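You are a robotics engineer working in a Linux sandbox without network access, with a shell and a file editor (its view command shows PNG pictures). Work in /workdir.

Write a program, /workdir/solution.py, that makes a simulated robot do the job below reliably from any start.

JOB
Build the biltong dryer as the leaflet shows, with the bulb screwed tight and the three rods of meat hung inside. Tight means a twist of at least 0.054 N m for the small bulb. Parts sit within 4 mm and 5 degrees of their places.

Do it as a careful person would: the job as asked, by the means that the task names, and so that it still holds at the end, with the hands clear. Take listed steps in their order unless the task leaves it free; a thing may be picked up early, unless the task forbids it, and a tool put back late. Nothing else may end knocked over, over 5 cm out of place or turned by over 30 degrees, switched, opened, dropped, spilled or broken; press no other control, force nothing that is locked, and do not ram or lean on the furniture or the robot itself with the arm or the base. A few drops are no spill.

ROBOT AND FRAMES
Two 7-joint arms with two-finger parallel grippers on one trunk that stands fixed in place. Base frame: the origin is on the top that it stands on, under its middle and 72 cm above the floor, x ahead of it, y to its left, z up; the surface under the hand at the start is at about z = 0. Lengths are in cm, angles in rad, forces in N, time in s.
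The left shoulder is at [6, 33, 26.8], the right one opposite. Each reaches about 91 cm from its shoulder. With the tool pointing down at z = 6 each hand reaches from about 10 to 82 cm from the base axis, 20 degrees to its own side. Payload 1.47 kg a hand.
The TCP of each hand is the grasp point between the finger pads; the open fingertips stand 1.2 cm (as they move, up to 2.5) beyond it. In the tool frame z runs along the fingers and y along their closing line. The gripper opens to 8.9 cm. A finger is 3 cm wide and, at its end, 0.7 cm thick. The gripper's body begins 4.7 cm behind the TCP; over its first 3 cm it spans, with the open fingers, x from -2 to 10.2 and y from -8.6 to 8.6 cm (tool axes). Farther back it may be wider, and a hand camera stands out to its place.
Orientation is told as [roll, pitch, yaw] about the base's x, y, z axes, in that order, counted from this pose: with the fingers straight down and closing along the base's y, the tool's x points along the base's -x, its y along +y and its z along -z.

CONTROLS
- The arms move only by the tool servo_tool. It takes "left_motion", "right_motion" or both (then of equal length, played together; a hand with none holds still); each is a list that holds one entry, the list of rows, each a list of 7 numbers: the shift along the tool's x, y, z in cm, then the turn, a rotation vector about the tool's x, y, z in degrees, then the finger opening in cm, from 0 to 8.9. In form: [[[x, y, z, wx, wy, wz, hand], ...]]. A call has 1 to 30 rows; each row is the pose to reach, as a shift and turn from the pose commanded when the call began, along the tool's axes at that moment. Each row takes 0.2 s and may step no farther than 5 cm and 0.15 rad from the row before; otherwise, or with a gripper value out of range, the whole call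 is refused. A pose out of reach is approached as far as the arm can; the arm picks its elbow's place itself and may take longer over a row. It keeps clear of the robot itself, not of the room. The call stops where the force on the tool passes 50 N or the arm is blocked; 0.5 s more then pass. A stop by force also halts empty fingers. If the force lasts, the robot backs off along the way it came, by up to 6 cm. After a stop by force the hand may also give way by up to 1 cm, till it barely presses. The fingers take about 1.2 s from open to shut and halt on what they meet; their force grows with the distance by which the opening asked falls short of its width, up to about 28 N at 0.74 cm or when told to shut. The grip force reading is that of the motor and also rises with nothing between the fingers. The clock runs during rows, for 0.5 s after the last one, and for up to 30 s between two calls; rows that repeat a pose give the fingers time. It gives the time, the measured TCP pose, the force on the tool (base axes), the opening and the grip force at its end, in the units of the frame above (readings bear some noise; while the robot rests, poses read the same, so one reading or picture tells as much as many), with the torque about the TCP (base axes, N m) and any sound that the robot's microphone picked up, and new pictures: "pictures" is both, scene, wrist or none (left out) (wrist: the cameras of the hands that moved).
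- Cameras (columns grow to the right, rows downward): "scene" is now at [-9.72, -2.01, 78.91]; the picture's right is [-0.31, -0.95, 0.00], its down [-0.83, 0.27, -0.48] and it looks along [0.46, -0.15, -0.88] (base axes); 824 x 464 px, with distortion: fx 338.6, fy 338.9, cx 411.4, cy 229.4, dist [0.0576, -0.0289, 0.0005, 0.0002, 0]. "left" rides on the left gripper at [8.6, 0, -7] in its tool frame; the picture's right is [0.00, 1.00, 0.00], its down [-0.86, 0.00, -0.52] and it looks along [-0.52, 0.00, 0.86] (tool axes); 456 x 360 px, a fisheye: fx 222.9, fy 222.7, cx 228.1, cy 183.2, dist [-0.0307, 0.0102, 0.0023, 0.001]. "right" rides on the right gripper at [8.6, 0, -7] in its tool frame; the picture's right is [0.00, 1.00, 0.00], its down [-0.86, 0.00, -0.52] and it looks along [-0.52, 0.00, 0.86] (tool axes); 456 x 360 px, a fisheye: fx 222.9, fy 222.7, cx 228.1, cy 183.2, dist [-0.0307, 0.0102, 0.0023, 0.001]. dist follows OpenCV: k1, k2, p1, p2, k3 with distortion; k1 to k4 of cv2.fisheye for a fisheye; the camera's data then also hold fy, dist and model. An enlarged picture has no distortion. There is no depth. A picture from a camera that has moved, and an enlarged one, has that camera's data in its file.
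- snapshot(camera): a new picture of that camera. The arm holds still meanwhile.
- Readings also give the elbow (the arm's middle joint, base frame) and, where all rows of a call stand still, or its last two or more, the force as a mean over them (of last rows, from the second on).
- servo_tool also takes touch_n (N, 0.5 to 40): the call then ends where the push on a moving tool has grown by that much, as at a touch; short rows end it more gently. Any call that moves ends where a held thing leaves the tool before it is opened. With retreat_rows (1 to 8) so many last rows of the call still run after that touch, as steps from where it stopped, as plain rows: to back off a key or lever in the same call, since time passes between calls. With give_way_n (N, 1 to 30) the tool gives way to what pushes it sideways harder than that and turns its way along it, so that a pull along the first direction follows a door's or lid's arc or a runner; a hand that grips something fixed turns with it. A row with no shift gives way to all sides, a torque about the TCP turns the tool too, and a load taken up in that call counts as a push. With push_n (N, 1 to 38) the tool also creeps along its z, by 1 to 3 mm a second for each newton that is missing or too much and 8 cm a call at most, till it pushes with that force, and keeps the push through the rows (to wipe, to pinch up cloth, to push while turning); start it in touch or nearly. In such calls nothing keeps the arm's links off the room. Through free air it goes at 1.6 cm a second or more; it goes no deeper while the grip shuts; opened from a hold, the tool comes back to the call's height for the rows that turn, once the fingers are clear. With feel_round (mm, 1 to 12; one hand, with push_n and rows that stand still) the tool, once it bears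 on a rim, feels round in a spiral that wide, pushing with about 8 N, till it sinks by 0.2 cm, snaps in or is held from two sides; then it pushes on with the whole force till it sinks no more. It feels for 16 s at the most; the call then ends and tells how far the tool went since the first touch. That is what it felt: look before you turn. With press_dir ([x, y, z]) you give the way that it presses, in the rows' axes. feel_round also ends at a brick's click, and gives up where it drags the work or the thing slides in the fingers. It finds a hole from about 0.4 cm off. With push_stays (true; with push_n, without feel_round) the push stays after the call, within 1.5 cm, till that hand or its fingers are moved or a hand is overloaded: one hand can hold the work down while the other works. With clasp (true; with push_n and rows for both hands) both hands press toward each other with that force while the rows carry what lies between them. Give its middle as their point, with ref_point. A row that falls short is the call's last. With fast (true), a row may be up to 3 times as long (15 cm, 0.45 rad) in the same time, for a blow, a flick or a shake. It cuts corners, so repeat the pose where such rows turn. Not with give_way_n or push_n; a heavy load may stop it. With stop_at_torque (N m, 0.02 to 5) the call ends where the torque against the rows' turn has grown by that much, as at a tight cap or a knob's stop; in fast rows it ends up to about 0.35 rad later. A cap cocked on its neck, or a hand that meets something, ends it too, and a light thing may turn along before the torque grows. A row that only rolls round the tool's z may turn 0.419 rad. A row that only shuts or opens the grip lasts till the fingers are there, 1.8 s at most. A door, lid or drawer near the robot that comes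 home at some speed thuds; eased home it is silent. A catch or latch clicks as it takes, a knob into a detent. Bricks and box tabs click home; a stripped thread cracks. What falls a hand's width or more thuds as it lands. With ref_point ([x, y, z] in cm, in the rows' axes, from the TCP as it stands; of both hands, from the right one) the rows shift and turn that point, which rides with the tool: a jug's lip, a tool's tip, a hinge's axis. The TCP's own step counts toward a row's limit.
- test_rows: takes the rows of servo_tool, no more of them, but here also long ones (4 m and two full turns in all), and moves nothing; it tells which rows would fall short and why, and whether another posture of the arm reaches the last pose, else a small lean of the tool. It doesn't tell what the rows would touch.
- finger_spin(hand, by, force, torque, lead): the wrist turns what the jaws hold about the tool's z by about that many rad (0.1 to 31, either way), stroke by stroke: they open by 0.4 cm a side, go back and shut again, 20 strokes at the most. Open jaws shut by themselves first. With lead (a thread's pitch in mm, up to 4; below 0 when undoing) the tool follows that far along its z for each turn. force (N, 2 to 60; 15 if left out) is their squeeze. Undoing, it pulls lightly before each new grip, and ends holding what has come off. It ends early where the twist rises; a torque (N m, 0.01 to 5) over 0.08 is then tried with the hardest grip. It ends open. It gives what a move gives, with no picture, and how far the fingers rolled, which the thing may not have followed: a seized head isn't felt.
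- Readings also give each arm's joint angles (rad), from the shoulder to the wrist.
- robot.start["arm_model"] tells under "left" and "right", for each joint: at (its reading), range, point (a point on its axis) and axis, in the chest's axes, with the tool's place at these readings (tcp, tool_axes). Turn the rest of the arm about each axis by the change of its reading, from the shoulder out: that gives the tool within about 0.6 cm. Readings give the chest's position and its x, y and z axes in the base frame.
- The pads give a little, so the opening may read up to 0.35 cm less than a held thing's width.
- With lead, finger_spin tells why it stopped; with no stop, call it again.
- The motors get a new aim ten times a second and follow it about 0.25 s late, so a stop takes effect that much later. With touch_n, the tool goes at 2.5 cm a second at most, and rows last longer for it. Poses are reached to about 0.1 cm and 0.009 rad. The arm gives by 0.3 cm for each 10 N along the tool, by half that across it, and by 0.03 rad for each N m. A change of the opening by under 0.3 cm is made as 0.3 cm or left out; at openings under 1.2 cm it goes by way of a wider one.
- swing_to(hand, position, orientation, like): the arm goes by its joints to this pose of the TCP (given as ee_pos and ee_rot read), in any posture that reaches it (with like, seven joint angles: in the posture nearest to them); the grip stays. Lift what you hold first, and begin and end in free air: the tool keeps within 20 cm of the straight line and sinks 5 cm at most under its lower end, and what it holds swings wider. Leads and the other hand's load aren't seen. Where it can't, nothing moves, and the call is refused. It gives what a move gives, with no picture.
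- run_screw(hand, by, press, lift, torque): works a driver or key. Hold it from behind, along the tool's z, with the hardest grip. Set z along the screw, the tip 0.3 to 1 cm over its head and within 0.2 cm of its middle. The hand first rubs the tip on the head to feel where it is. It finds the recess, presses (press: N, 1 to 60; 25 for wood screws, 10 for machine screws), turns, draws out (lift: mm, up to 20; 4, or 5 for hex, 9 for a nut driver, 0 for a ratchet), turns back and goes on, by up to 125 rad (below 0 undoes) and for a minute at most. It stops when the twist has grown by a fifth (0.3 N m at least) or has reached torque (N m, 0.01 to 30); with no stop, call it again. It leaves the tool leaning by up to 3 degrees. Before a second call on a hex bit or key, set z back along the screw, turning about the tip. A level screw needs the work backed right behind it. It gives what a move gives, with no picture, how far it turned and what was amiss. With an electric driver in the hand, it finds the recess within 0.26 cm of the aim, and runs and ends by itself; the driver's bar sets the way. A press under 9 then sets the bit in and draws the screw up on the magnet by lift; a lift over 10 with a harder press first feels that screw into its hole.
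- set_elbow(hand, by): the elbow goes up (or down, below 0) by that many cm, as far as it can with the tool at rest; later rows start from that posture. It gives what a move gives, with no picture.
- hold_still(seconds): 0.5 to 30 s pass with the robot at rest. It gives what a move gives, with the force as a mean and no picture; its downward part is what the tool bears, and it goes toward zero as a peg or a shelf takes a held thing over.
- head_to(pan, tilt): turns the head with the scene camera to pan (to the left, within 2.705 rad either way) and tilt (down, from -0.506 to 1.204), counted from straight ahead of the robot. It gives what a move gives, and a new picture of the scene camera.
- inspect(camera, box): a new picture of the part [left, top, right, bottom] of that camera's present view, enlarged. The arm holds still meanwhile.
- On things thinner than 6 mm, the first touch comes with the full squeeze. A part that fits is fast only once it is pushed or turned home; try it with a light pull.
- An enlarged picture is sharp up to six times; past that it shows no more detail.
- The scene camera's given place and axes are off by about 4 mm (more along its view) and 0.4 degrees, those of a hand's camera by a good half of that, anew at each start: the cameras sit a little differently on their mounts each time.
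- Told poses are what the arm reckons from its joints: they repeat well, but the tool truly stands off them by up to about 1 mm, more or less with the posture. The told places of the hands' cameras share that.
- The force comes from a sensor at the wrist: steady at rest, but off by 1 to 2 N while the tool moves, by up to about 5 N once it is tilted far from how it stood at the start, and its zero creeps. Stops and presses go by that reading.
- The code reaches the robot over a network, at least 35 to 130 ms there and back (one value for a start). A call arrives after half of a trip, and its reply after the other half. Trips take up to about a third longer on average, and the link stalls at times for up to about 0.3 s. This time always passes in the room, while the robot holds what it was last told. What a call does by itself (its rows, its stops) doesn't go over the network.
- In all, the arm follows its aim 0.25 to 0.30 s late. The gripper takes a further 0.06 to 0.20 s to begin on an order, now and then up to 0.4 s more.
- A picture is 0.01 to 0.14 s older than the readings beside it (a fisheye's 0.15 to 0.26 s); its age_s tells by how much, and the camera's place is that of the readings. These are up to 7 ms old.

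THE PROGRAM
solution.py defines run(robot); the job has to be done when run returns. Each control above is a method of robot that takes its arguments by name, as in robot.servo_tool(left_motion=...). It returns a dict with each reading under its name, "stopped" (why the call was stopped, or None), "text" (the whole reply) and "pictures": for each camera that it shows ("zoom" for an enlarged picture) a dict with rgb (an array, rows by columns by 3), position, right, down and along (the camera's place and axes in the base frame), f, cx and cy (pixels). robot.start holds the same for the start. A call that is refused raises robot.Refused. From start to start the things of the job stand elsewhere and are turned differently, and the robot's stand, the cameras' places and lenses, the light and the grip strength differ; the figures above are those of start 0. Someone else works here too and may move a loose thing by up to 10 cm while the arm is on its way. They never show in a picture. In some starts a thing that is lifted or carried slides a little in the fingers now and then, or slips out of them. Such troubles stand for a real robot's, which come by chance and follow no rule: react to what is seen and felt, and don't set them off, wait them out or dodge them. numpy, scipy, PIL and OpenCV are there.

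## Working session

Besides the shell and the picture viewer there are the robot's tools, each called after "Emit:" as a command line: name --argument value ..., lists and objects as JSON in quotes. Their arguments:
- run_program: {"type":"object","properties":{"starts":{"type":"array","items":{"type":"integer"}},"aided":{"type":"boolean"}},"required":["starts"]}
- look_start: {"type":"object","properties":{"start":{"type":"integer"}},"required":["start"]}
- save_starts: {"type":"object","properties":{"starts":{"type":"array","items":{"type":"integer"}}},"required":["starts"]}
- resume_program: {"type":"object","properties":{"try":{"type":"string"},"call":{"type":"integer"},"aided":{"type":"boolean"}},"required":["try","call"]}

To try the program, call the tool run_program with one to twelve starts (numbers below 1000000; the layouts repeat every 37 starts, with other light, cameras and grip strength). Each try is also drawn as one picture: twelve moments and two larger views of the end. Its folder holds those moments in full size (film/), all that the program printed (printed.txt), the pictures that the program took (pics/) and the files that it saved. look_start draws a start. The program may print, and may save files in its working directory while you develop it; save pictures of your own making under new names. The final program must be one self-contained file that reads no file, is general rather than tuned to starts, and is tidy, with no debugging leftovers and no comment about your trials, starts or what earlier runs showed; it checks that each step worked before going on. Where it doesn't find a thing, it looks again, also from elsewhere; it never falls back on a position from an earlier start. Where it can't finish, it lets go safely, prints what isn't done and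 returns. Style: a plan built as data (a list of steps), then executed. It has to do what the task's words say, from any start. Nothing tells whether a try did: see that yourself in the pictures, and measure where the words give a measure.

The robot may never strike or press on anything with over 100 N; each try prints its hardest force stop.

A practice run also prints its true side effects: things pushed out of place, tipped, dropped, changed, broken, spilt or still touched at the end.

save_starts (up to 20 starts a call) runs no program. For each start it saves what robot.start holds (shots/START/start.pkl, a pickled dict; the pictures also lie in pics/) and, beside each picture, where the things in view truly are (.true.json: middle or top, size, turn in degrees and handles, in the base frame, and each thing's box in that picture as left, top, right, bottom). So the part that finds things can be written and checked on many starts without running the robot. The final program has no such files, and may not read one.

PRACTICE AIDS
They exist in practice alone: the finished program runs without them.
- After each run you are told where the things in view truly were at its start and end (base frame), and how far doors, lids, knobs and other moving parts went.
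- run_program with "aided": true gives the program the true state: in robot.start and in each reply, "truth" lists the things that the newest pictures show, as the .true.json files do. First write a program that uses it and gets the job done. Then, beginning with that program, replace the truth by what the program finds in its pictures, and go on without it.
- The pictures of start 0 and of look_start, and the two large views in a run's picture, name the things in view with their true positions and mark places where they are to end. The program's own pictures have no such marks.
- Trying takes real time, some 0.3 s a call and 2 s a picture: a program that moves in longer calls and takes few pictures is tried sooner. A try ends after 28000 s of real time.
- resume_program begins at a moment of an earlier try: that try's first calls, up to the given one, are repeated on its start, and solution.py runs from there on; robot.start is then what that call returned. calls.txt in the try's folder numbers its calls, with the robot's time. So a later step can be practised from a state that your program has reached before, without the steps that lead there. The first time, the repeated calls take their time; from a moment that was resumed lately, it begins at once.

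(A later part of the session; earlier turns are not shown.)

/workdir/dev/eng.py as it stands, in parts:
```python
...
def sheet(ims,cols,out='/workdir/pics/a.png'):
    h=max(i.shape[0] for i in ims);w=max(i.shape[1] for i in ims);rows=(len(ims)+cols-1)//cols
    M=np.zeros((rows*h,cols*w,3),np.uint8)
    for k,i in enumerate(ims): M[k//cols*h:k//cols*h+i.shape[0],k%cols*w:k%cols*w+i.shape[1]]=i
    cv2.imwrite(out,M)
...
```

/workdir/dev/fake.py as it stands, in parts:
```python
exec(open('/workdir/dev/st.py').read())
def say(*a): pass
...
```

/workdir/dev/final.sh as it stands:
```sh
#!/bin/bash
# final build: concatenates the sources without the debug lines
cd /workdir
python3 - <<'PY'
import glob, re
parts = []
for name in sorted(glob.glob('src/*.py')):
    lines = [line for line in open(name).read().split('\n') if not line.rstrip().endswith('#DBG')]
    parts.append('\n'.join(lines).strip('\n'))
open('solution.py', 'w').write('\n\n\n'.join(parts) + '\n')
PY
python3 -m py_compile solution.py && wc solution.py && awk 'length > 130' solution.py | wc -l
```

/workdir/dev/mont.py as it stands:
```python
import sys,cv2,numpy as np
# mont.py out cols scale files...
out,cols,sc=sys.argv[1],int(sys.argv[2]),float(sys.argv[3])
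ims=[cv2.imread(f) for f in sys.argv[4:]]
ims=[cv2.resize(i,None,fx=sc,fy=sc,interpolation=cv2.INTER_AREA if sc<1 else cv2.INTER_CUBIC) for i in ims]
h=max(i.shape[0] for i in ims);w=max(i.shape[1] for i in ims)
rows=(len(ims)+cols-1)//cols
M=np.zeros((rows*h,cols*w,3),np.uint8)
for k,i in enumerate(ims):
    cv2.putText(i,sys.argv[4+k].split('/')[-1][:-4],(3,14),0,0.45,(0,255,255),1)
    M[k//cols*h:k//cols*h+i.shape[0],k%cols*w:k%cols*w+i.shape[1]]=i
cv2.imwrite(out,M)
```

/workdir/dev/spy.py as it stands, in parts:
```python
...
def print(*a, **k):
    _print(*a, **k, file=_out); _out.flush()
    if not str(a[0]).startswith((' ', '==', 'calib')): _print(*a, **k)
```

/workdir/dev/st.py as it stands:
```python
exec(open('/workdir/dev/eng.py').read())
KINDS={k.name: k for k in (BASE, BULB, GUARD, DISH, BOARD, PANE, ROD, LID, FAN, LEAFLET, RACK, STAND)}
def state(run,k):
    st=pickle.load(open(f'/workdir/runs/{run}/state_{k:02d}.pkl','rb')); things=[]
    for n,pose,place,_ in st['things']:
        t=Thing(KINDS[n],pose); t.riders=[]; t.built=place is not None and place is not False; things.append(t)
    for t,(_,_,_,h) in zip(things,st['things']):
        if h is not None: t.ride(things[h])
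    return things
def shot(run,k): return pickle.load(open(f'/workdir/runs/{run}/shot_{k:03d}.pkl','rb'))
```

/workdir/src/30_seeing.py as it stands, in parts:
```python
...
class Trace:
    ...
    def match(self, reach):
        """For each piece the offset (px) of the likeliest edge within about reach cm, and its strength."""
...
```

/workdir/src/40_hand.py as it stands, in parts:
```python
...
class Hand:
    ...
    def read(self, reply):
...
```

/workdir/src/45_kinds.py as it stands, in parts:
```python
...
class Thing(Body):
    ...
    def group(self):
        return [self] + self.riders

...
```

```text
start 12: the program ran to its end; ended at 831 s after 414 calls; force stops 0; side effects: dry lid is still touched; dry end was dropped, not set down; dry lid was dropped, not set down; dry pane was dropped, not set down; picture: runs/033_start12/film.png
truly, at the start (base frame, cm): dryer base middle [26.1, -8.5, 2.2], turned -90.0 degrees; bulb guard middle [28.7, 17.5, 4.0], turned -91.0 degrees; drip dish middle [26.8, 45.5, 1.7], turned 175.0 degrees; end board middle [43.6, 28.3, 8.1], turned 179.0 degrees; window pane middle [35.0, 28.5, 7.4], turned -91.0 degrees; drip dish middle [22.8, 30.6, 2.0], turned -91.0 degrees; end board middle [48.2, 28.3, 8.1], turned 179.0 degrees; window pane middle [39.2, 28.4, 7.4], turned -91.0 degrees; rod of biltong middle [36.1, -48.5, 8.6], turned -87.0 degrees; rod of biltong middle [40.3, -48.3, 8.6], turned -87.0 degrees; rod of biltong middle [44.5, -48.1, 8.6], turned -87.0 degrees; dryer lid middle [15.1, -53.7, 2.3], turned 157.0 degrees; round fan middle [16.4, 21.6, 1.9], turned -157.0 degrees; small bulb middle [29.6, 24.5, 3.3], turned -91.0 degrees; biltong dryer leaflet middle [49.9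, -8.4, 13.3], turned -89.0 degrees; panel rack middle [34.0, 28.5, 1.6], turned -91.0 degrees
truly, at the end (base frame, cm): dryer base middle [26.0, -8.5, 2.2], turned -90.0 degrees; bulb guard middle [24.2, 22.4, 4.0], turned -117.0 degrees; drip dish middle [26.8, 45.5, 1.7], turned 175.0 degrees; end board middle [26.3, -20.0, 8.4], turned 90.0 degrees; window pane middle [20.7, -8.6, 9.1], turned 90.0 degrees; drip dish middle [26.2, -1.8, 2.3], turned 90.0 degrees; end board middle [26.1, 3.0, 8.4], turned -90.0 degrees; window pane middle [37.0, 18.7, 3.4], turned -140.0 degrees; rod of biltong middle [37.0, -48.5, 8.6], turned -89.0 degrees; rod of biltong middle [41.1, -48.4, 8.6], turned -89.0 degrees; rod of biltong middle [45.3, -48.3, 8.6], turned -89.0 degrees; dryer lid middle [22.9, -37.0, 9.9], turned 157.0 degrees; round fan middle [16.4, 21.6, 1.9], turned -157.0 degrees; small bulb middle [29.6, 24.5, 3.3], turned -91.0 degrees; rod stand middle [32.0, -48.5, 7.1], turned -89.0 degrees; panel rack middle [34.0, 28.5, 1.6], turned -91.0 degrees
SLIP dish (25.63 9.37 10.77 y-0.0 t0.1) 127.5
set the left dish in its pocket: the dish slipped from the fingers
FOUND dish (30.28 13.42 1.81 y-5.3 t41.9) [([26.8, 45.5, 1.7], 5), ([30.0, 12.6, 2.9], 47)] shot 25 call 77
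RECOVERED 2
SLIP end board (42.30 15.52 18.75 y34.3 t0.7) 293.0
stand the left end board in its slot: the end board slipped from the fingers
FOUND end board (44.70 20.66 2.17 y17.3 t0.4) [([26.1, -20.0, 8.4], 0), ([44.7, 20.7, 10.5], 0)] shot 57 call 164
RECOVERED 5
SLIP pane (38.01 13.01 20.59 y-0.4 t0.7) 474.0
slide the near pane down its grooves: the pane slipped from the fingers
FOUND pane (33.97 -6.74 0.15 y-0.3 t10.1) [([31.7, -8.6, 9.1], 0), ([37.0, 18.7, 3.4], 89)] shot 89 call 251
RECOVERED 7
SLIP lid (23.04 -41.29 36.78 y87.9 t0.5) 682.3
put on the lid: the lid slipped from the fingers
LEANT ['the right upper arm leant on something, up to 6 N'] [-10.1  -28.42  51.43] [-0.246, -0.773, 0.101, 2.424, 0.023, 1.477, -1.745]
LEANT ['the right upper arm leant on something, up to 5 N'] [  2.3  -15.8   50.79] [-1.258, -0.796, 0.346, 2.388, 0.274, 1.562, 0.548]
NOT FOUND lid (23.04 -41.29 0.00 y87.9 t0.0) [([22.1, -38.5, 9.9], 38)] shot 124 call 346
LEANT ['the right upper arm leant on something, up to 7 N'] [ -6.3  -24.7   52.58] [-0.283, -0.592, 1.033, 2.203, 0.415, 1.414, -0.766]
LEANT ['the right upper arm leant on something, up to 7 N'] [  1.08 -32.39  56.21] [0.41, -0.298, 0.497, 2.224, 0.086, 1.319, -0.452]
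NOT FOUND lid (23.04 -41.29 0.00 y87.9 t0.0) [([22.9, -37.0, 9.9], 38)] shot 146 call 414
GIVE UP 11 the lid is nowhere to be seen

start 18: the program ran to its end; ended at 1815 s after 1085 calls; force stops 0; side effects: dry lid was dropped, not set down; dry fan was dropped, not set down; dry dish was dropped, not set down; picture: runs/033_start18/film.png
truly, at the start (base frame, cm): dryer base middle [27.5, 11.4, 2.2], turned -90.0 degrees; bulb guard middle [30.9, 30.8, 3.3], turned 111.0 degrees; drip dish middle [24.5, 62.9, 1.9], turned 155.0 degrees; end board middle [43.1, 48.0, 8.1], turned -180.0 degrees; window pane middle [34.5, 48.0, 7.4], turned -90.0 degrees; drip dish middle [19.6, 41.3, 2.0], turned -173.0 degrees; end board middle [47.7, 48.0, 8.1], turned -180.0 degrees; window pane middle [38.7, 48.0, 7.4], turned -90.0 degrees; rod of biltong middle [41.4, -27.3, 8.6], turned -90.0 degrees; rod of biltong middle [45.6, -27.3, 8.6], turned -90.0 degrees; rod of biltong middle [49.8, -27.2, 8.6], turned -90.0 degrees; dryer lid middle [28.2, -27.4, 2.3], turned -90.0 degrees; round fan middle [6.3, 56.3, 1.5], turned 143.0 degrees; small bulb middle [29.1, 44.0, 3.3], turned -90.0 degrees; biltong dryer leaflet middle [51.4, 10.4, 13.3], turned -98.0 degrees; panel rack middle [33.5, 48.0, 1.6], turned -90.0 degrees
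truly, at the end (base frame, cm): dryer base middle [27.5, 11.4, 2.2], turned -89.0 degrees; bulb guard middle [26.2, 17.5, 3.6], turned 90.0 degrees; drip dish middle [27.7, 4.5, 2.3], turned -90.0 degrees; end board middle [27.8, -0.1, 8.4], turned 90.0 degrees; window pane middle [34.5, 48.0, 7.4], turned -90.0 degrees; drip dish middle [21.3, 43.6, 2.0], turned 169.0 degrees; end board middle [27.6, 22.8, 8.4], turned -89.0 degrees; window pane middle [38.7, 48.0, 7.4], turned -90.0 degrees; rod of biltong middle [41.4, -27.3, 8.6], turned -90.0 degrees; rod of biltong middle [45.6, -27.3, 8.6], turned -90.0 degrees; rod of biltong middle [49.8, -27.2, 8.6], turned -90.0 degrees; dryer lid middle [27.7, 11.4, 16.6], turned -90.0 degrees; round fan middle [27.8, 11.3, 18.3], turned 4.0 degrees; small bulb middle [29.1, 44.0, 3.3], turned -90.0 degrees; rod stand middle [36.4, -27.3, 7.1], turned -90.0 degrees; panel rack middle [33.5, 48.0, 1.6], turned -90.0 degrees
SLIP guard (27.75 11.41 11.48 y-44.6 t0.3) 155.3
set the guard over the bulb: the guard slipped from the fingers
FOUND guard (27.63 18.11 0.37 y-45.0 t5.2) [([26.4, 18.4, 3.6], 90)] shot 25 call 113
set the guard over the bulb: the guard was not where it had been
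FOUND guard (27.82 17.80 0.04 y-45.0 t1.0) [([26.5, 18.4, 3.6], 90)] shot 34 call 139
set the guard over the bulb: the guard was not where it had been
FOUND guard (25.92 19.17 0.92 y-38.2 t16.0) [([26.5, 18.4, 3.5], 90)] shot 43 call 166
set the guard over the bulb: the guard was not where it had been
FOUND guard (24.19 18.24 2.09 y-45.2 t39.0) [([26.5, 18.4, 3.5], 90)] shot 52 call 196
set the guard over the bulb: the guard was not where it had been
FOUND guard (27.07 19.27 0.90 y-44.2 t8.0) [([26.3, 18.6, 3.6], 90)] shot 61 call 224
set the guard over the bulb: the guard was not where it had been
GIVE UP 1 too many attempts have failed
SLIP dish (24.71 36.88 14.51 y-112.3 t0.2) 540.4
set the left dish in its pocket: the dish slipped from the fingers
FOUND dish (21.44 43.96 0.79 y-99.8 t4.3) [([24.5, 62.9, 1.9], 7), ([21.4, 43.8, 2.0], 0)] shot 74 call 273
set the left dish in its pocket: the dish does not go in
set the left dish in its pocket: the dish does not go in
set the left dish in its pocket: the dish does not go in
set the left dish in its pocket: the dish does not go in
set the left dish in its pocket: the dish does not go in
GIVE UP 2 too many attempts have failed
SLIP dish (27.47 45.22 14.40 y47.8 t4.7) 1372.1
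set the right dish in its pocket: the dish slipped from the fingers
FOUND dish (28.23 51.69 0.60 y61.6 t2.7) [([28.2, 51.4, 2.0], 0), ([21.3, 43.6, 2.0], 0)] shot 329 call 849
RECOVERED 3
SLIP lid (33.05 -17.67 19.98 y0.3 t0.5) 1584.0
put on the lid: the lid slipped from the fingers
FOUND lid (31.02 -23.25 0.71 y0.2 t0.2) [([30.9, -23.3, 2.3], 0)] shot 374 call 983
RECOVERED 11
SLIP fan (21.17 53.67 22.62 y-35.0 t7.1) 1727.1
set the fan in the collar: the fan slipped from the fingers
FOUND fan (6.12 54.81 0.16 y-30.0 t1.4) [([6.0, 54.7, 1.5], 0)] shot 394 call 1057
RECOVERED 12

start 15: the program ran to its end; ended at 447 s after 237 calls; force stops 0; side effects: none; picture: runs/033_start15/film.png
truly, at the start (base frame, cm): dryer base middle [31.0, -3.5, 2.2], turned -90.0 degrees; bulb guard middle [36.4, 16.4, 3.6], turned 87.0 degrees; drip dish middle [36.3, 52.2, 1.3], turned 94.0 degrees; end board middle [48.1, 33.0, 8.1], turned 180.0 degrees; window pane middle [39.5, 33.0, 7.4], turned -90.0 degrees; drip dish middle [17.8, 42.3, 1.7], turned 95.0 degrees; end board middle [52.7, 33.0, 8.1], turned 180.0 degrees; window pane middle [43.7, 33.0, 7.4], turned -90.0 degrees; rod of biltong middle [48.5, -42.8, 8.6], turned -95.0 degrees; rod of biltong middle [52.6, -43.1, 8.6], turned -95.0 degrees; rod of biltong middle [56.8, -43.5, 8.6], turned -95.0 degrees; dryer lid middle [35.6, -48.4, 2.3], turned -97.0 degrees; round fan middle [25.5, 26.0, 2.2], turned -90.0 degrees; small bulb middle [34.1, 29.0, 3.3], turned -90.0 degrees; panel rack middle [38.5, 33.0, 1.6], turned -90.0 degrees; biltong dryer leaflet middle [54.9, -4.3, 13.3], turned -90.0 degrees
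truly, at the end (base frame, cm): dryer base middle [31.0, -3.5, 2.2], turned -90.0 degrees; bulb guard middle [36.4, 16.4, 3.6], turned 87.0 degrees; drip dish middle [36.3, 52.2, 1.3], turned 94.0 degrees; end board middle [31.2, -15.0, 8.4], turned 90.0 degrees; window pane middle [39.5, 33.0, 7.4], turned -90.0 degrees; drip dish middle [31.2, 3.3, 2.3], turned 90.0 degrees; end board middle [58.7, 29.7, 2.7], turned 0.0 degrees; window pane middle [43.7, 33.0, 7.4], turned -90.0 degrees; rod of biltong middle [48.5, -42.8, 8.6], turned -95.0 degrees; rod of biltong middle [52.6, -43.1, 8.6], turned -95.0 degrees; rod of biltong middle [56.8, -43.5, 8.6], turned -95.0 degrees; dryer lid middle [35.6, -48.4, 2.3], turned -97.0 degrees; round fan middle [25.0, 25.0, 2.2], turned -84.0 degrees; small bulb middle [34.0, 29.0, 3.3], turned -92.0 degrees; panel rack middle [38.5, 33.0, 1.6], turned -90.0 degrees; rod stand middle [43.5, -42.3, 7.1], turned -95.0 degrees
SLIP dish (28.63 25.26 14.27 y1.9 t1.5) 131.5
set the left dish in its pocket: the dish slipped from the fingers
FOUND dish (27.63 36.52 0.85 y-51.4 t0.9) [([36.3, 52.2, 1.3], 0), ([27.5, 36.5, 2.0], 0)] shot 25 call 81
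RECOVERED 2
SLIP end board (48.04 22.53 18.70 y27.9 t0.7) 292.4
stand the left end board in its slot: the end board slipped from the fingers
NOT FOUND end board (48.04 22.53 0.00 y27.9 t0.0) [([31.2, -15.0, 8.4], 0), ([58.7, 29.7, 2.7], 103)] shot 57 call 166
NOT FOUND end board (48.04 22.53 0.00 y27.9 t0.0) [([31.2, -15.0, 8.4], 0), ([58.7, 29.7, 2.7], 103)] shot 80 call 237
GIVE UP 5 the end board is nowhere to be seen
```

```bash
cd /workdir; dev/final.sh
awk '/== step 2/,/== step 3/' runs/033_start2/log.txt | grep -v "near wall\|elbow\|   cand" | cut -c1-200 | head -60; echo; grep -n "stop\|failed" runs/033_start3/log.txt | cut -c1-220; grep -n "50" runs/033_start3/calls.txt | grep -i "force" | head
```

```text
 1659  9202 77967 solution.py
6
== step 2 set the left dish in its pocket calls 76
  take left (26.52 50.66 3.73 y165.0 t5.0) put (26.14 1.04 4.49 y-180.0 t0.0)
   examine dish 0.84 0.84 0.83 (25.58 48.23 0.20 y-15.0 t5.0) -> (25.59 48.04 0.09 y-18.1 t0.2) 26
   examine dish 0.77 (25.59 48.04 0.09 y-18.1 t0.2) -> (25.58 48.04 0.11 y-17.9 t0.3) 28
   near 0.82
   gripped 190.1 [26.35, 50.6, 3.65] F [0.4, 0.2, 1.5] T [-0.24, 0.04, -0.03] w 0.33   
   examine dish 0.73 (25.58 48.04 0.11 y-17.9 t0.3) -> (25.60 48.17 0.14 y-17.8 t0.5) 29
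   travel stop 197.5 [27.31, 38.35, 17.98] F [0.3, 0.2, -0.2] T [-0.04, 0.05, 0.0] w 0.0   
   travel not possible left (26.14 1.04 7.09 y-180.0 t0.0)
SLIP dish (26.70 35.71 14.54 y-13.0 t0.1) 197.5
set the left dish in its pocket: the dish slipped from the fingers
FOUND dish (25.93 42.18 0.71 y-15.6 t10.4) [([22.3, 25.5, 2.0], 0), ([26.0, 42.3, 1.9], 10)] shot 35 call 109
  take left (21.74 44.03 4.27 y-105.9 t25.2) put (30.54 -1.66 4.81 y90.0 t14.9)
   examine dish 0.54 0.55 0.55 (25.93 42.18 0.71 y-15.6 t10.4) -> (25.97 41.99 0.67 y-15.3 t9.6) 36
   examine dish 0.78 (25.97 41.99 0.67 y-15.3 t9.6) -> (25.97 42.01 0.69 y-15.2 t9.8) 38
   near 0.87
   gripped 270.8 [21.69, 43.82, 4.27] F [0.5, 0.5, 0.2] T [-0.08, 0.01, -0.03] w 0.33   
   examine dish 0.78 (25.97 42.01 0.69 y-15.2 t9.8) -> (25.87 42.10 0.75 y-15.2 t9.9) 39
   base 0.88 (26.20 -8.46 0.08 y0.0 t0.1)
   sight (26.19 -8.46 0.09 y0.0 t0.1) held 0.58 [ 0.088 -0.019  0.203  0.01  -0.018 -0.005] ['0.48', '0.49', '0.83'] 40
   stop 289.1 [30.61, -1.6, 5.13] F [-0.1, 0.0, -0.2] T [-0.03, -0.05, -0.01] w 0.28 the force on the tool changed by as much  
   lowered to 0.04 (0, 0)
   base 0.92 (26.19 -8.50 0.11 y0.0 t0.0)
   examine dish 0.80 0.79 (26.19 -1.70 1.11 y-180.0 t0.0) -> (26.28 -1.57 1.28 y179.8 t2.9) 45
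   placed [-0.097 -0.129  0.161 -0.05   0.001 -0.004]
set the left dish in its pocket: the dish does not sit in its place
  take left (26.29 0.95 4.85 y179.8 t2.9) put (26.19 1.00 4.56 y-180.0 t0.0)
   examine dish 0.88 0.88 0.87 (26.28 -1.57 1.28 y179.8 t2.9) -> (26.27 -1.62 1.13 y179.8 t0.3) 46
   examine dish 0.86 (26.27 -1.62 1.13 y179.8 t0.3) -> (26.28 -1.61 1.15 y179.9 t0.3) 48
   near 0.93
   gripped 319.1 [26.25, 1.36, 4.58] F [0.2, 6.7, 3.5] T [0.17, 0.13, -0.05] w 1.45   
   failed 320.8 [26.25, 1.37, 4.57] F [0.4, 0.0, -0.2] T [0.0, 0.06, -0.01] w 2.55   
set the left dish in its pocket: the dish was not where it had been
FOUND dish (26.26 -1.76 1.51 y-179.8 t5.6) [([22.3, 25.5, 2.0], 0), ([26.3, -1.8, 2.3], 0)] shot 54 call 166
  take left (21.78 -1.42 5.16 y90.4 t9.5) put (21.79 -1.70 4.88 y90.0 t14.9)
   examine dish 0.83 0.67 0.68 (26.26 -1.76 1.51 y-179.8 t5.6) -> (26.28 -1.77 1.12 y179.9 t0.2) 55
   examine dish 0.80 (26.28 -1.77 1.12 y179.9 t0.2) -> (26.28 -1.71 1.05 y179.9 t0.6) 57
   near 0.87
   failed 399.6 [21.93, -1.83, 5.2] F [0.1, 0.2, 0.4] T [-0.06, 0.0, 0.0] w 2.55 the force on the tool changed by as much  
set the left dish in its pocket: the dish was not where it had been
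FOUND dish (26.13 -1.25 1.28 y179.4 t6.7) [([22.3, 25.5, 2.0], 0), ([26.3, -1.8, 2.3], 0)] shot 63 call 192
  take left (26.01 1.05 5.00 y-0.6 t6.7) put (26.19 1.00 4.56 y0.0 t0.0)
   examine dish 0.87 0.63 0.87 (26.13 -1.25 1.28 y179.4 t6.7) -> (26.19 -1.82 1.12 y180.0 t0.4) 64
   examine dish 0.83 (26.19 -1.82 1.12 y180.0 t0.4) -> (26.22 -1.80 1.09 y179.9 t0.2) 66
   near 0.83
   gripped 482.7 [26.2, 1.26, 4.45] F [0.4, 6.0, 2.1] T [0.1, 0.26, -0.02] w 1.45   
   failed 484.2 [26.21, 1.24, 4.47] F [0.2, -0.6, 0.4] T [0.0, 0.03, 0.0] w 2.6   
set the left dish in its pocket: the dish was not where it had been
FOUND dish (26.17 -1.97 1.60 y-179.5 t8.1) [([22.3, 25.5, 2.0], 0), ([26.3, -1.9, 2.3], 0)] shot 72 call 222
  take left (30.47 -1.40 5.44 y90.4 t22.9) put (30.59 -1.70 4.88 y90.0 t14.9)
   examine dish 0.89 0.89 0.89 (26.17 -1.97 1.60 y-179.5 t8.1) -> (26.28 -1.82 1.15 y180.0 t0.2) 73
   examine dish 0.84 (26.28 -1.82 1.15 y180.0 t0.2) -> (26.28 -1.82 1.14 y179.9 t0.4) 75
   near 0.86
   failed 562.2 [30.69, -1.69, 5.2] F [0.4, 0.3, 0.1] T [-0.04, 0.05, -0.02] w 2.55 the force on the tool changed by as much  
set the left dish in its pocket: the dish was not where it had been
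GIVE UP 2 too many attempts have failed
== step 3 set the right dish in its pocket calls 236

38:   travel stop 124.5 [25.1, -4.55, 15.65] F [0.3, 0.5, 0.0] T [-0.06, 0.04, 0.04] w 0.0   
75:   travel stop 202.3 [32.74, 10.19, 17.95] F [-0.1, 0.0, -0.1] T [0.01, 0.0, 0.01] w 0.0   
115:   stop 296.0 [31.24, -4.1, 4.81] F [0.2, 0.5, 0.7] T [-0.03, 0.07, -0.01] w 0.33 the force on the tool changed by as much  
128:   travel stop 337.3 [31.49, 21.31, 22.05] F [0.4, 0.0, 0.1] T [0.01, 0.06, 0.0] w 0.0   
168:   stop 429.9 [31.16, -23.04, 4.84] F [0.2, 0.0, 0.0] T [-0.07, -0.01, 0.0] w 0.3 the force on the tool changed by as much  
185:   stop 470.7 [31.14, -25.04, 15.32] F [-0.5, -0.3, 0.0] T [-0.05, -0.03, 0.02] w 1.18 the force on the tool changed by as much  
200:   stop 507.4 [31.23, -2.08, 16.53] F [0.3, 0.2, -1.2] T [-0.02, 0.05, 0.0] w 1.18 the force on the tool changed by as much  
204:   stop 515.2 [31.2, -2.04, 15.33] F [-0.4, 0.2, 0.0] T [0.05, -0.06, -0.01] w 1.18 the force on the tool changed by as much  
216:   travel stop 558.2 [36.57, -43.92, 24.0] F [-0.1, 0.2, 0.2] T [-0.01, -0.02, 0.0] w 0.0   
258:   stop 643.4 [31.23, -13.54, 18.97] F [-0.4, 0.5, -2.0] T [-0.06, -0.07, -0.01] w 5.37 the force on the tool changed by as much  
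271:   travel stop 686.5 [31.24, -5.86, 25.97] F [-0.6, 0.3, 0.3] T [-0.04, -0.09, 0.01] w 0.0   
292:   failed 739.5 [35.72, 5.91, 9.34] F [-0.6, -1.4, 0.9] T [0.14, -0.09, -0.01] w 7.47 the force on the tool changed by as much  
321:   stop 816.1 [31.33, -13.48, 20.41] F [-0.6, 0.4, 0.3] T [0.02, -0.09, 0.01] w 5.55 the force on the tool changed by as much  
```

```bash
cd /workdir; sed -n 36,75p runs/033_start3/log.txt | grep -v "   cand" | cut -c1-200; sed -n 75,118p runs/033_start3/log.txt | grep -v "   cand" | cut -c1-200;  head -5 runs/033_start3/calls.txt; grep -i "stop" runs/033_start3/calls.txt | head; python3 - <<'EOF'
import glob,re,collections,numpy as np
C=collections.defaultdict(list)
for f in glob.glob('runs/0[23][1389]_start*/log.txt'):
    if f.startswith(('runs/021','runs/023')): continue
    for l in open(f):
        m=re.match(r'== step (\d+)',l)
        if m: step=int(m.group(1))
        m=re.match(r'\s+placed \[(.*)\]',l)
        if m: e=np.array(m.group(1).split(),float); C[step].append((np.linalg.norm(e[:3]),e[2],np.linalg.norm(e[3:5])))
for s in sorted(C):
    a=np.array(C[s]); print(s,len(a),*[np.sort(a[:,k])[-3:].round(3) for k in range(3)])
EOF
```

```text
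   gripped 116.3 [11.24, 20.9, 6.12] F [-0.1, -0.4, 0.0] T [0.08, 0.02, -0.01] w 5.03   
   examine guard 0.82 (11.20 20.87 -0.18 y0.0 t0.5) -> (11.19 20.87 -0.19 y0.0 t0.7) 19
   travel stop 124.5 [25.1, -4.55, 15.65] F [0.3, 0.5, 0.0] T [-0.06, 0.04, 0.04] w 0.0   
   travel not possible left (31.17 -13.53 15.73 y120.0 t29.8)
SLIP guard (25.09 -4.53 9.32 y0.1 t0.2) 124.5
set the guard over the bulb: the guard slipped from the fingers
FOUND guard (24.29 0.79 2.40 y-1.8 t87.1) [([27.6, 4.0, 2.6], 90)] shot 25 call 79
GIVE UP 1 neither hand can take the guard to its place
== step 2 set the left dish in its pocket calls 79
  take left (31.61 25.23 3.82 y90.7 t1.5) put (35.56 -6.73 4.44 y90.0 t0.1)
   elbow left [-1.9 41.2 54.3] -0.361 None
   examine dish 0.75 0.89 0.86 (27.15 25.24 0.45 y0.7 t1.5) -> (27.20 24.99 0.70 y-0.1 t0.3) 26
   examine dish 0.73 (27.20 24.99 0.70 y-0.1 t0.3) -> (27.17 25.00 0.63 y0.3 t0.8) 28
   near 0.62
   gripped 194.2 [31.61, 25.03, 4.1] F [-0.3, 0.3, 1.0] T [0.05, 0.1, -0.02] w 0.33   
   examine dish 0.77 (27.17 25.00 0.63 y0.3 t0.8) -> (27.15 25.06 0.62 y0.2 t0.6) 29
   travel stop 202.3 [32.74, 10.19, 17.95] F [-0.1, 0.0, -0.1] T [0.01, 0.0, 0.01] w 0.0   
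   travel stop 202.3 [32.74, 10.19, 17.95] F [-0.1, 0.0, -0.1] T [0.01, 0.0, 0.01] w 0.0   
   travel not possible left (35.56 -6.73 7.04 y90.0 t0.1)
SLIP dish (28.33 10.19 14.51 y0.1 t0.2) 202.3
set the left dish in its pocket: the dish slipped from the fingers
FOUND dish (32.97 15.54 1.90 y-36.6 t11.3) [([23.9, 37.5, 1.9], 10), ([33.0, 15.4, 4.4], 35)] shot 35 call 114
  take left (31.01 12.86 4.75 y143.4 t11.3) put (31.16 -4.03 4.44 y-0.0 t0.1)
   examine dish 0.61 0.40 0.42 (32.97 15.54 1.90 y-36.6 t11.3) -> (33.58 16.07 1.97 y-38.8 t22.8) 36
   examine dish 0.80 (33.58 16.07 1.97 y-38.8 t22.8) -> (32.87 15.86 3.41 y-33.1 t30.7) 38
   near 0.97
   gripped 279.6 [31.46, 12.16, 5.4] F [-1.4, 0.2, 3.3] T [0.21, -0.19, 0.09] w 0.37   
   examine dish 0.74 (32.87 15.86 3.41 y-33.1 t30.7) -> (32.94 15.69 3.31 y-33.7 t31.7) 39
   base 0.89 (31.13 -13.48 -0.05 y0.0 t0.0)
   sight (31.13 -13.50 -0.06 y0.0 t0.0) held 0.75 [ 0.058  0.045  0.497 -0.013 -0.003  0.002] ['0.79', '0.79', '0.83'] 40
   stop 296.0 [31.24, -4.1, 4.81] F [0.2, 0.5, 0.7] T [-0.03, 0.07, -0.01] w 0.33 the force on the tool changed by as much  
   lowered to -0.07 (0, 0)
   base 0.87 (31.17 -13.55 -0.05 y-0.0 t0.1)
   examine dish 0.79 0.79 (31.18 -6.75 0.95 y180.0 t0.1) -> (31.12 -6.65 0.94 y180.0 t0.1) 45
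1 0.1 s snapshot
2 1.8 s test_rows
3 7.6 s servo_tool
4 11.7 s servo_tool
5 12.7 s set_elbow
0 36 [0.127 0.171 0.175] [0.019 0.048 0.115] [0.008 0.009 0.01 ]
1 41 [0.225 0.231 0.237] [-0.095 -0.091 -0.078] [0.008 0.011 0.012]
2 47 [0.253 0.272 0.278] [0.161 0.167 0.177] [0.009 0.024 0.05 ]
3 42 [0.174 0.199 0.263] [0.075 0.093 0.123] [0.008 0.008 0.009]
4 48 [0.114 0.17  0.19 ] [0.054 0.06  0.107] [0.004 0.005 0.008]
5 47 [0.124 0.126 0.147] [0.071 0.082 0.084] [0.004 0.005 0.005]
6 37 [0.187 0.201 0.217] [0.096 0.129 0.136] [0.01  0.013 0.013]
7 37 [0.255 0.257 0.275] [0.091 0.096 0.131] [0.017 0.018 0.018]
8 36 [0.137 0.144 0.186] [0.085 0.089 0.112] [0.006 0.007 0.008]
9 36 [0.145 0.147 0.188] [0.078 0.098 0.1  ] [0.005 0.005 0.007]
10 36 [0.122 0.127 0.145] [0.061 0.098 0.117] [0.006 0.006 0.009]
11 45 [0.216 0.318 0.359] [0.134 0.31  0.327] [0.005 0.057 0.064]
12 40 [0.198 0.304 0.375] [0.038 0.278 0.331] [0.011 0.06  0.061]
```

```bash
cd /workdir; sed -n 208,330p runs/033_start3/log.txt | grep -v "   cand\|near wall" | cut -c1-200; cat runs/033_start3/printed.txt | tail -3 | cut -c1-200; ls runs/033_start3/film
```

```text
   placed [-0.07  -0.042  0.023 -0.002 -0.     0.001]
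== step 11 put on the lid calls 254
  take right (29.26 -56.25 4.65 y39.0 t0.5) put (31.14 -13.45 19.01 y-149.9 t0.2)
   examine lid 0.79 0.79 0.79 (29.28 -56.22 0.69 y9.0 t0.5) -> (29.21 -56.08 0.67 y9.0 t0.2) 91
   examine lid 0.81 (29.21 -56.08 0.67 y9.0 t0.2) -> (29.22 -56.09 0.67 y9.0 t0.2) 93
   near 0.74
   gripped 549.4 [29.24, -56.15, 4.62] F [0.1, -0.1, 0.3] T [-0.01, -0.02, 0.0] w 5.51   
   examine lid 0.81 (29.22 -56.09 0.67 y9.0 t0.2) -> (29.25 -56.14 0.73 y9.0 t0.2) 94
   travel stop 558.2 [36.57, -43.92, 24.0] F [-0.1, 0.2, 0.2] T [-0.01, -0.02, 0.0] w 0.0   
   travel not possible right (31.14 -13.45 21.01 y-149.9 t0.2)
SLIP lid (36.56 -43.92 20.04 y61.0 t0.2) 558.2
put on the lid: the lid slipped from the fingers
FOUND lid (31.01 -49.14 0.71 y5.0 t0.2) [([31.0, -49.2, 2.3], 0)] shot 100 call 289
  take right (31.01 -49.14 4.67 y-100.0 t0.2) put (31.14 -13.45 19.01 y-104.9 t0.2)
   elbow right [ -3.11 -32.51  55.09] -0.342 None
   examine lid 0.88 0.88 0.88 (31.01 -49.14 0.71 y5.0 t0.2) -> (30.99 -49.13 0.69 y5.1 t0.2) 101
   examine lid 0.93 (30.99 -49.13 0.69 y5.1 t0.2) -> (31.00 -49.12 0.71 y5.1 t0.3) 103
   near 0.96
   gripped 627.1 [31.04, -49.16, 4.67] F [-0.2, 0.5, 0.5] T [-0.1, -0.15, 0.05] w 5.37   
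   examine lid 0.85 (31.00 -49.12 0.71 y5.1 t0.3) -> (31.04 -49.11 0.72 y5.1 t0.2) 104
   elbow right [ -4.29 -34.9   54.7 ] 0.297 None
   base 0.78 (31.15 -13.60 -0.07 y0.2 t0.2)
   sight (31.15 -13.56 -0.07 y0.2 t0.2) held 0.84 [-0.03   0.    -0.057  0.001  0.008 -0.002] ['0.79', '0.78', '0.95'] 105
   stop 643.4 [31.23, -13.54, 18.97] F [-0.4, 0.5, -2.0] T [-0.06, -0.07, -0.01] w 5.37 the force on the tool changed by as much  
   lowered to 0.04 (0, 0)
   base 0.83 (31.12 -13.56 -0.08 y0.1 t0.2)
   examine lid 0.87 0.87 (31.19 -13.56 15.02 y0.1 t0.2) -> (31.21 -13.55 15.05 y0.0 t0.1) 110
   placed [ 0.019  0.006  0.036 -0.001 -0.002 -0.001]
RECOVERED 11
== step 12 set the fan in the collar calls 315
  take left (25.28 16.00 3.70 y165.0 t8.6) put (31.21 -13.55 20.02 y135.0 t0.1)
   examine fan 0.69 0.73 0.94 (25.74 15.95 0.62 y-0.0 t8.6) -> (25.03 15.02 0.69 y-0.0 t0.2) 111
   examine fan 0.92 (25.03 15.02 0.69 y-0.0 t0.2) -> (25.01 15.06 0.64 y-0.0 t0.4) 113
   near 0.93
   gripped 678.6 [25.04, 15.03, 3.79] F [-0.8, 0.2, 0.1] T [-0.02, -0.08, 0.0] w 5.55   
   examine fan 0.90 (25.01 15.06 0.64 y-0.0 t0.4) -> (25.10 15.05 0.72 y-0.0 t0.2) 114
   travel stop 686.5 [31.24, -5.86, 25.97] F [-0.6, 0.3, 0.3] T [-0.04, -0.09, 0.01] w 0.0   
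   travel not possible left (31.21 -13.55 22.57 y135.0 t0.1)
SLIP fan (31.23 -5.86 22.85 y-22.5 t0.3) 686.5
set the fan in the collar: the fan slipped from the fingers
FOUND fan (35.60 3.16 0.25 y-30.0 t2.6) [([35.6, 3.1, 1.5], 0)] shot 120 call 351
  take left (35.64 3.00 3.85 y-89.8 t27.3) put (31.22 -13.55 20.51 y-135.0 t29.9)
   examine fan 0.95 0.95 0.79 (35.60 3.16 0.25 y-30.0 t2.6) -> (35.65 3.05 -0.09 y-30.0 t0.1) 121
   failed 739.5 [35.72, 5.91, 9.34] F [-0.6, -1.4, 0.9] T [0.14, -0.09, -0.01] w 7.47 the force on the tool changed by as much  
set the fan in the collar: the fan was not where it had been
FOUND fan (35.58 3.19 0.24 y-30.0 t2.0) [([35.6, 3.1, 1.5], 0)] shot 128 call 376
  take left (35.63 3.08 3.69 y-89.9 t13.2) put (31.22 -13.55 20.35 y-135.0 t15.0)
   elbow left [ 7.2  30.52 56.39] 0.401 None
   examine fan 0.93 0.94 0.77 (35.58 3.19 0.24 y-30.0 t2.0) -> (35.59 3.09 -0.01 y-30.0 t0.1) 129
   examine fan 0.92 (35.59 3.09 -0.01 y-30.0 t0.1) -> (35.60 3.15 0.05 y-30.0 t0.1) 131
   near 0.96
   gripped 799.6 [35.62, 3.14, 3.53] F [-1.1, 0.2, 0.1] T [-0.05, -0.15, 0.04] w 5.55   
   examine fan 0.78 (35.60 3.15 0.05 y-30.0 t0.1) -> (35.46 2.79 0.19 y-30.0 t8.8) 132
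   elbow left [13.38 26.22 54.8 ] 0.538 None
   base 0.84 (31.14 -13.48 -0.12 y0.1 t0.2)
   sight (31.14 -13.47 -0.12 y0.1 t0.2) held 0.85 [-0.046 -0.013  0.186 -0.002 -0.005  0.001] ['0.78', '0.89', '0.98'] 133
   stop 816.1 [31.33, -13.48, 20.41] F [-0.6, 0.4, 0.3] T [0.02, -0.09, 0.01] w 5.55 the force on the tool changed by as much  
   lowered to -0.07 (0, 0)
   base 0.90 (31.17 -13.48 -0.13 y0.1 t0.2)
   examine fan 0.96 0.96 (31.24 -13.49 16.86 y-74.6 t0.0) -> (31.24 -13.56 16.84 y-74.6 t0.1) 138
   placed [ 0.063 -0.021 -0.022  0.001  0.002  0.   ]
RECOVERED 12
set the fan in the collar: the fan was not where it had been
FOUND fan (35.58 3.19 0.24 y-30.0 t2.0) [([35.6, 3.1, 1.5], 0)] shot 128 call 376
RECOVERED 12
00_0s.png
01_35s.png
02_65s.png
03_121s.png
04_173s.png
05_219s.png
06_326s.png
07_394s.png
08_557s.png
09_687s.png
10_741s.png
11_828s.png
```

```bash
cd /workdir; sed -n 350,366p runs/033_start3/calls.txt; python3 dev/mont.py pics/a.png 2 1.0 runs/033_start3/film/10_741s.png runs/033_start12/film/11_*.png; ls runs/033_start3/pics | tail -5
```

```text
350 711.7 s servo_tool
351 711.7 s snapshot
352 729.4 s test_rows
353 729.5 s test_rows
354 729.6 s test_rows
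355 733.4 s servo_tool
356 733.5 s inspect
357 733.6 s inspect
358 739.5 s servo_tool
359 740.5 s servo_tool
360 740.6 s snapshot
361 740.6 s snapshot
362 740.7 s test_rows
363 745.6 s servo_tool
364 745.6 s snapshot
365 745.7 s test_rows
366 750.2 s servo_tool
438_zoom.png
439_zoom.json
439_zoom.png
440_zoom.json
440_zoom.png
```

View /workdir/pics/a.png

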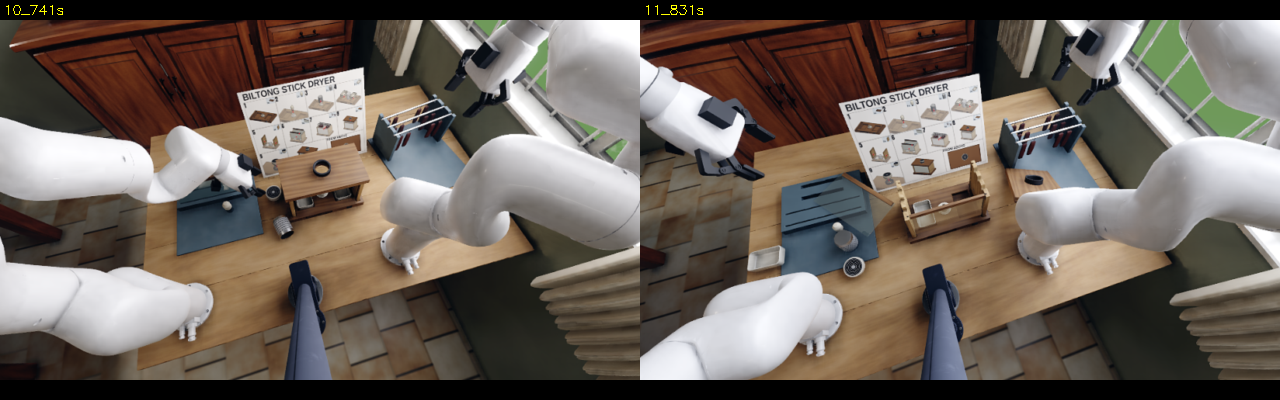

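```bash
cd /workdir; awk '/== step 3/,/== step 4/' runs/033_start7/log.txt | grep -v "near wall\|elbow\|   cand" | cut -c1-200 | sed -n 8,24p; cat > dev/t45.py <<'EOF'
exec(open('/workdir/dev/st.py').read())
ims=[]
for run,n in [a.split(':') for a in sys.argv[2:]]:
    s=shot(run,int(n)); im=s['data']['rgb'][...,::-1].copy(); im=cv2.resize(im,None,fx=456/im.shape[1],fy=456/im.shape[1])
    cv2.putText(im,run+' '+n,(4,14),0,.45,(0,255,255)); ims.append(im)
sheet(ims,int(sys.argv[1]))
EOF
python3 dev/t45.py 3 033_start7:69 033_start7:71 033_start11:69 033_start7:49 033_start5:167 033_start8:144
```

```text
   travel stop 369.8 [32.46, 22.4, 22.52] F [0.2, 0.6, 0.5] T [-0.07, 0.01, 0.04] w 0.0   
   travel not possible left (26.17 -23.05 7.41 y180.0 t14.8)
SLIP dish (32.11 24.83 18.59 y8.1 t3.7) 369.8
set the right dish in its pocket: the dish slipped from the fingers
FOUND dish (22.86 26.42 0.42 y9.9 t2.3) [([22.8, 26.4, 2.0], 180), ([26.1, -6.7, 2.3], 0)] shot 68 call 203
  take left (23.37 23.62 4.07 y10.2 t15.3) put (26.17 -23.05 4.81 y-0.0 t14.8)
   examine dish 0.69 0.70 0.69 (22.86 26.42 0.42 y9.9 t2.3) -> (22.77 26.35 0.27 y10.3 t2.8) 69
   examine dish 0.69 (22.77 26.35 0.27 y10.3 t2.8) -> (22.76 26.16 0.51 y9.4 t2.1) 71
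   near 0.79
   failed 447.9 [23.75, 23.58, 6.12] F [-0.2, 0.4, 2.2] T [-0.02, 0.0, 0.05] w 2.64 the force on the tool changed by as much  
set the right dish in its pocket: the dish was not where it had been
FOUND dish (22.84 26.46 0.37 y10.1 t2.2) [([22.8, 26.4, 2.0], 180), ([26.1, -6.7, 2.3], 0)] shot 77 call 232
  take left (27.19 27.10 3.83 y100.1 t2.2) put (30.58 -20.35 4.50 y90.0 t0.1)
   examine dish 0.61 0.60 0.63 (22.84 26.46 0.37 y10.1 t2.2) -> (22.71 26.54 0.48 y10.3 t2.6) 78
   examine dish 0.56 (22.71 26.54 0.48 y10.3 t2.6) -> (22.74 26.29 0.48 y11.1 t2.3) 80
   near 0.57
   failed 526.5 [27.17, 27.14, 5.78] F [0.2, -0.1, 0.8] T [0.0, 0.05, 0.01] w 2.56 the force on the tool changed by as much  
```

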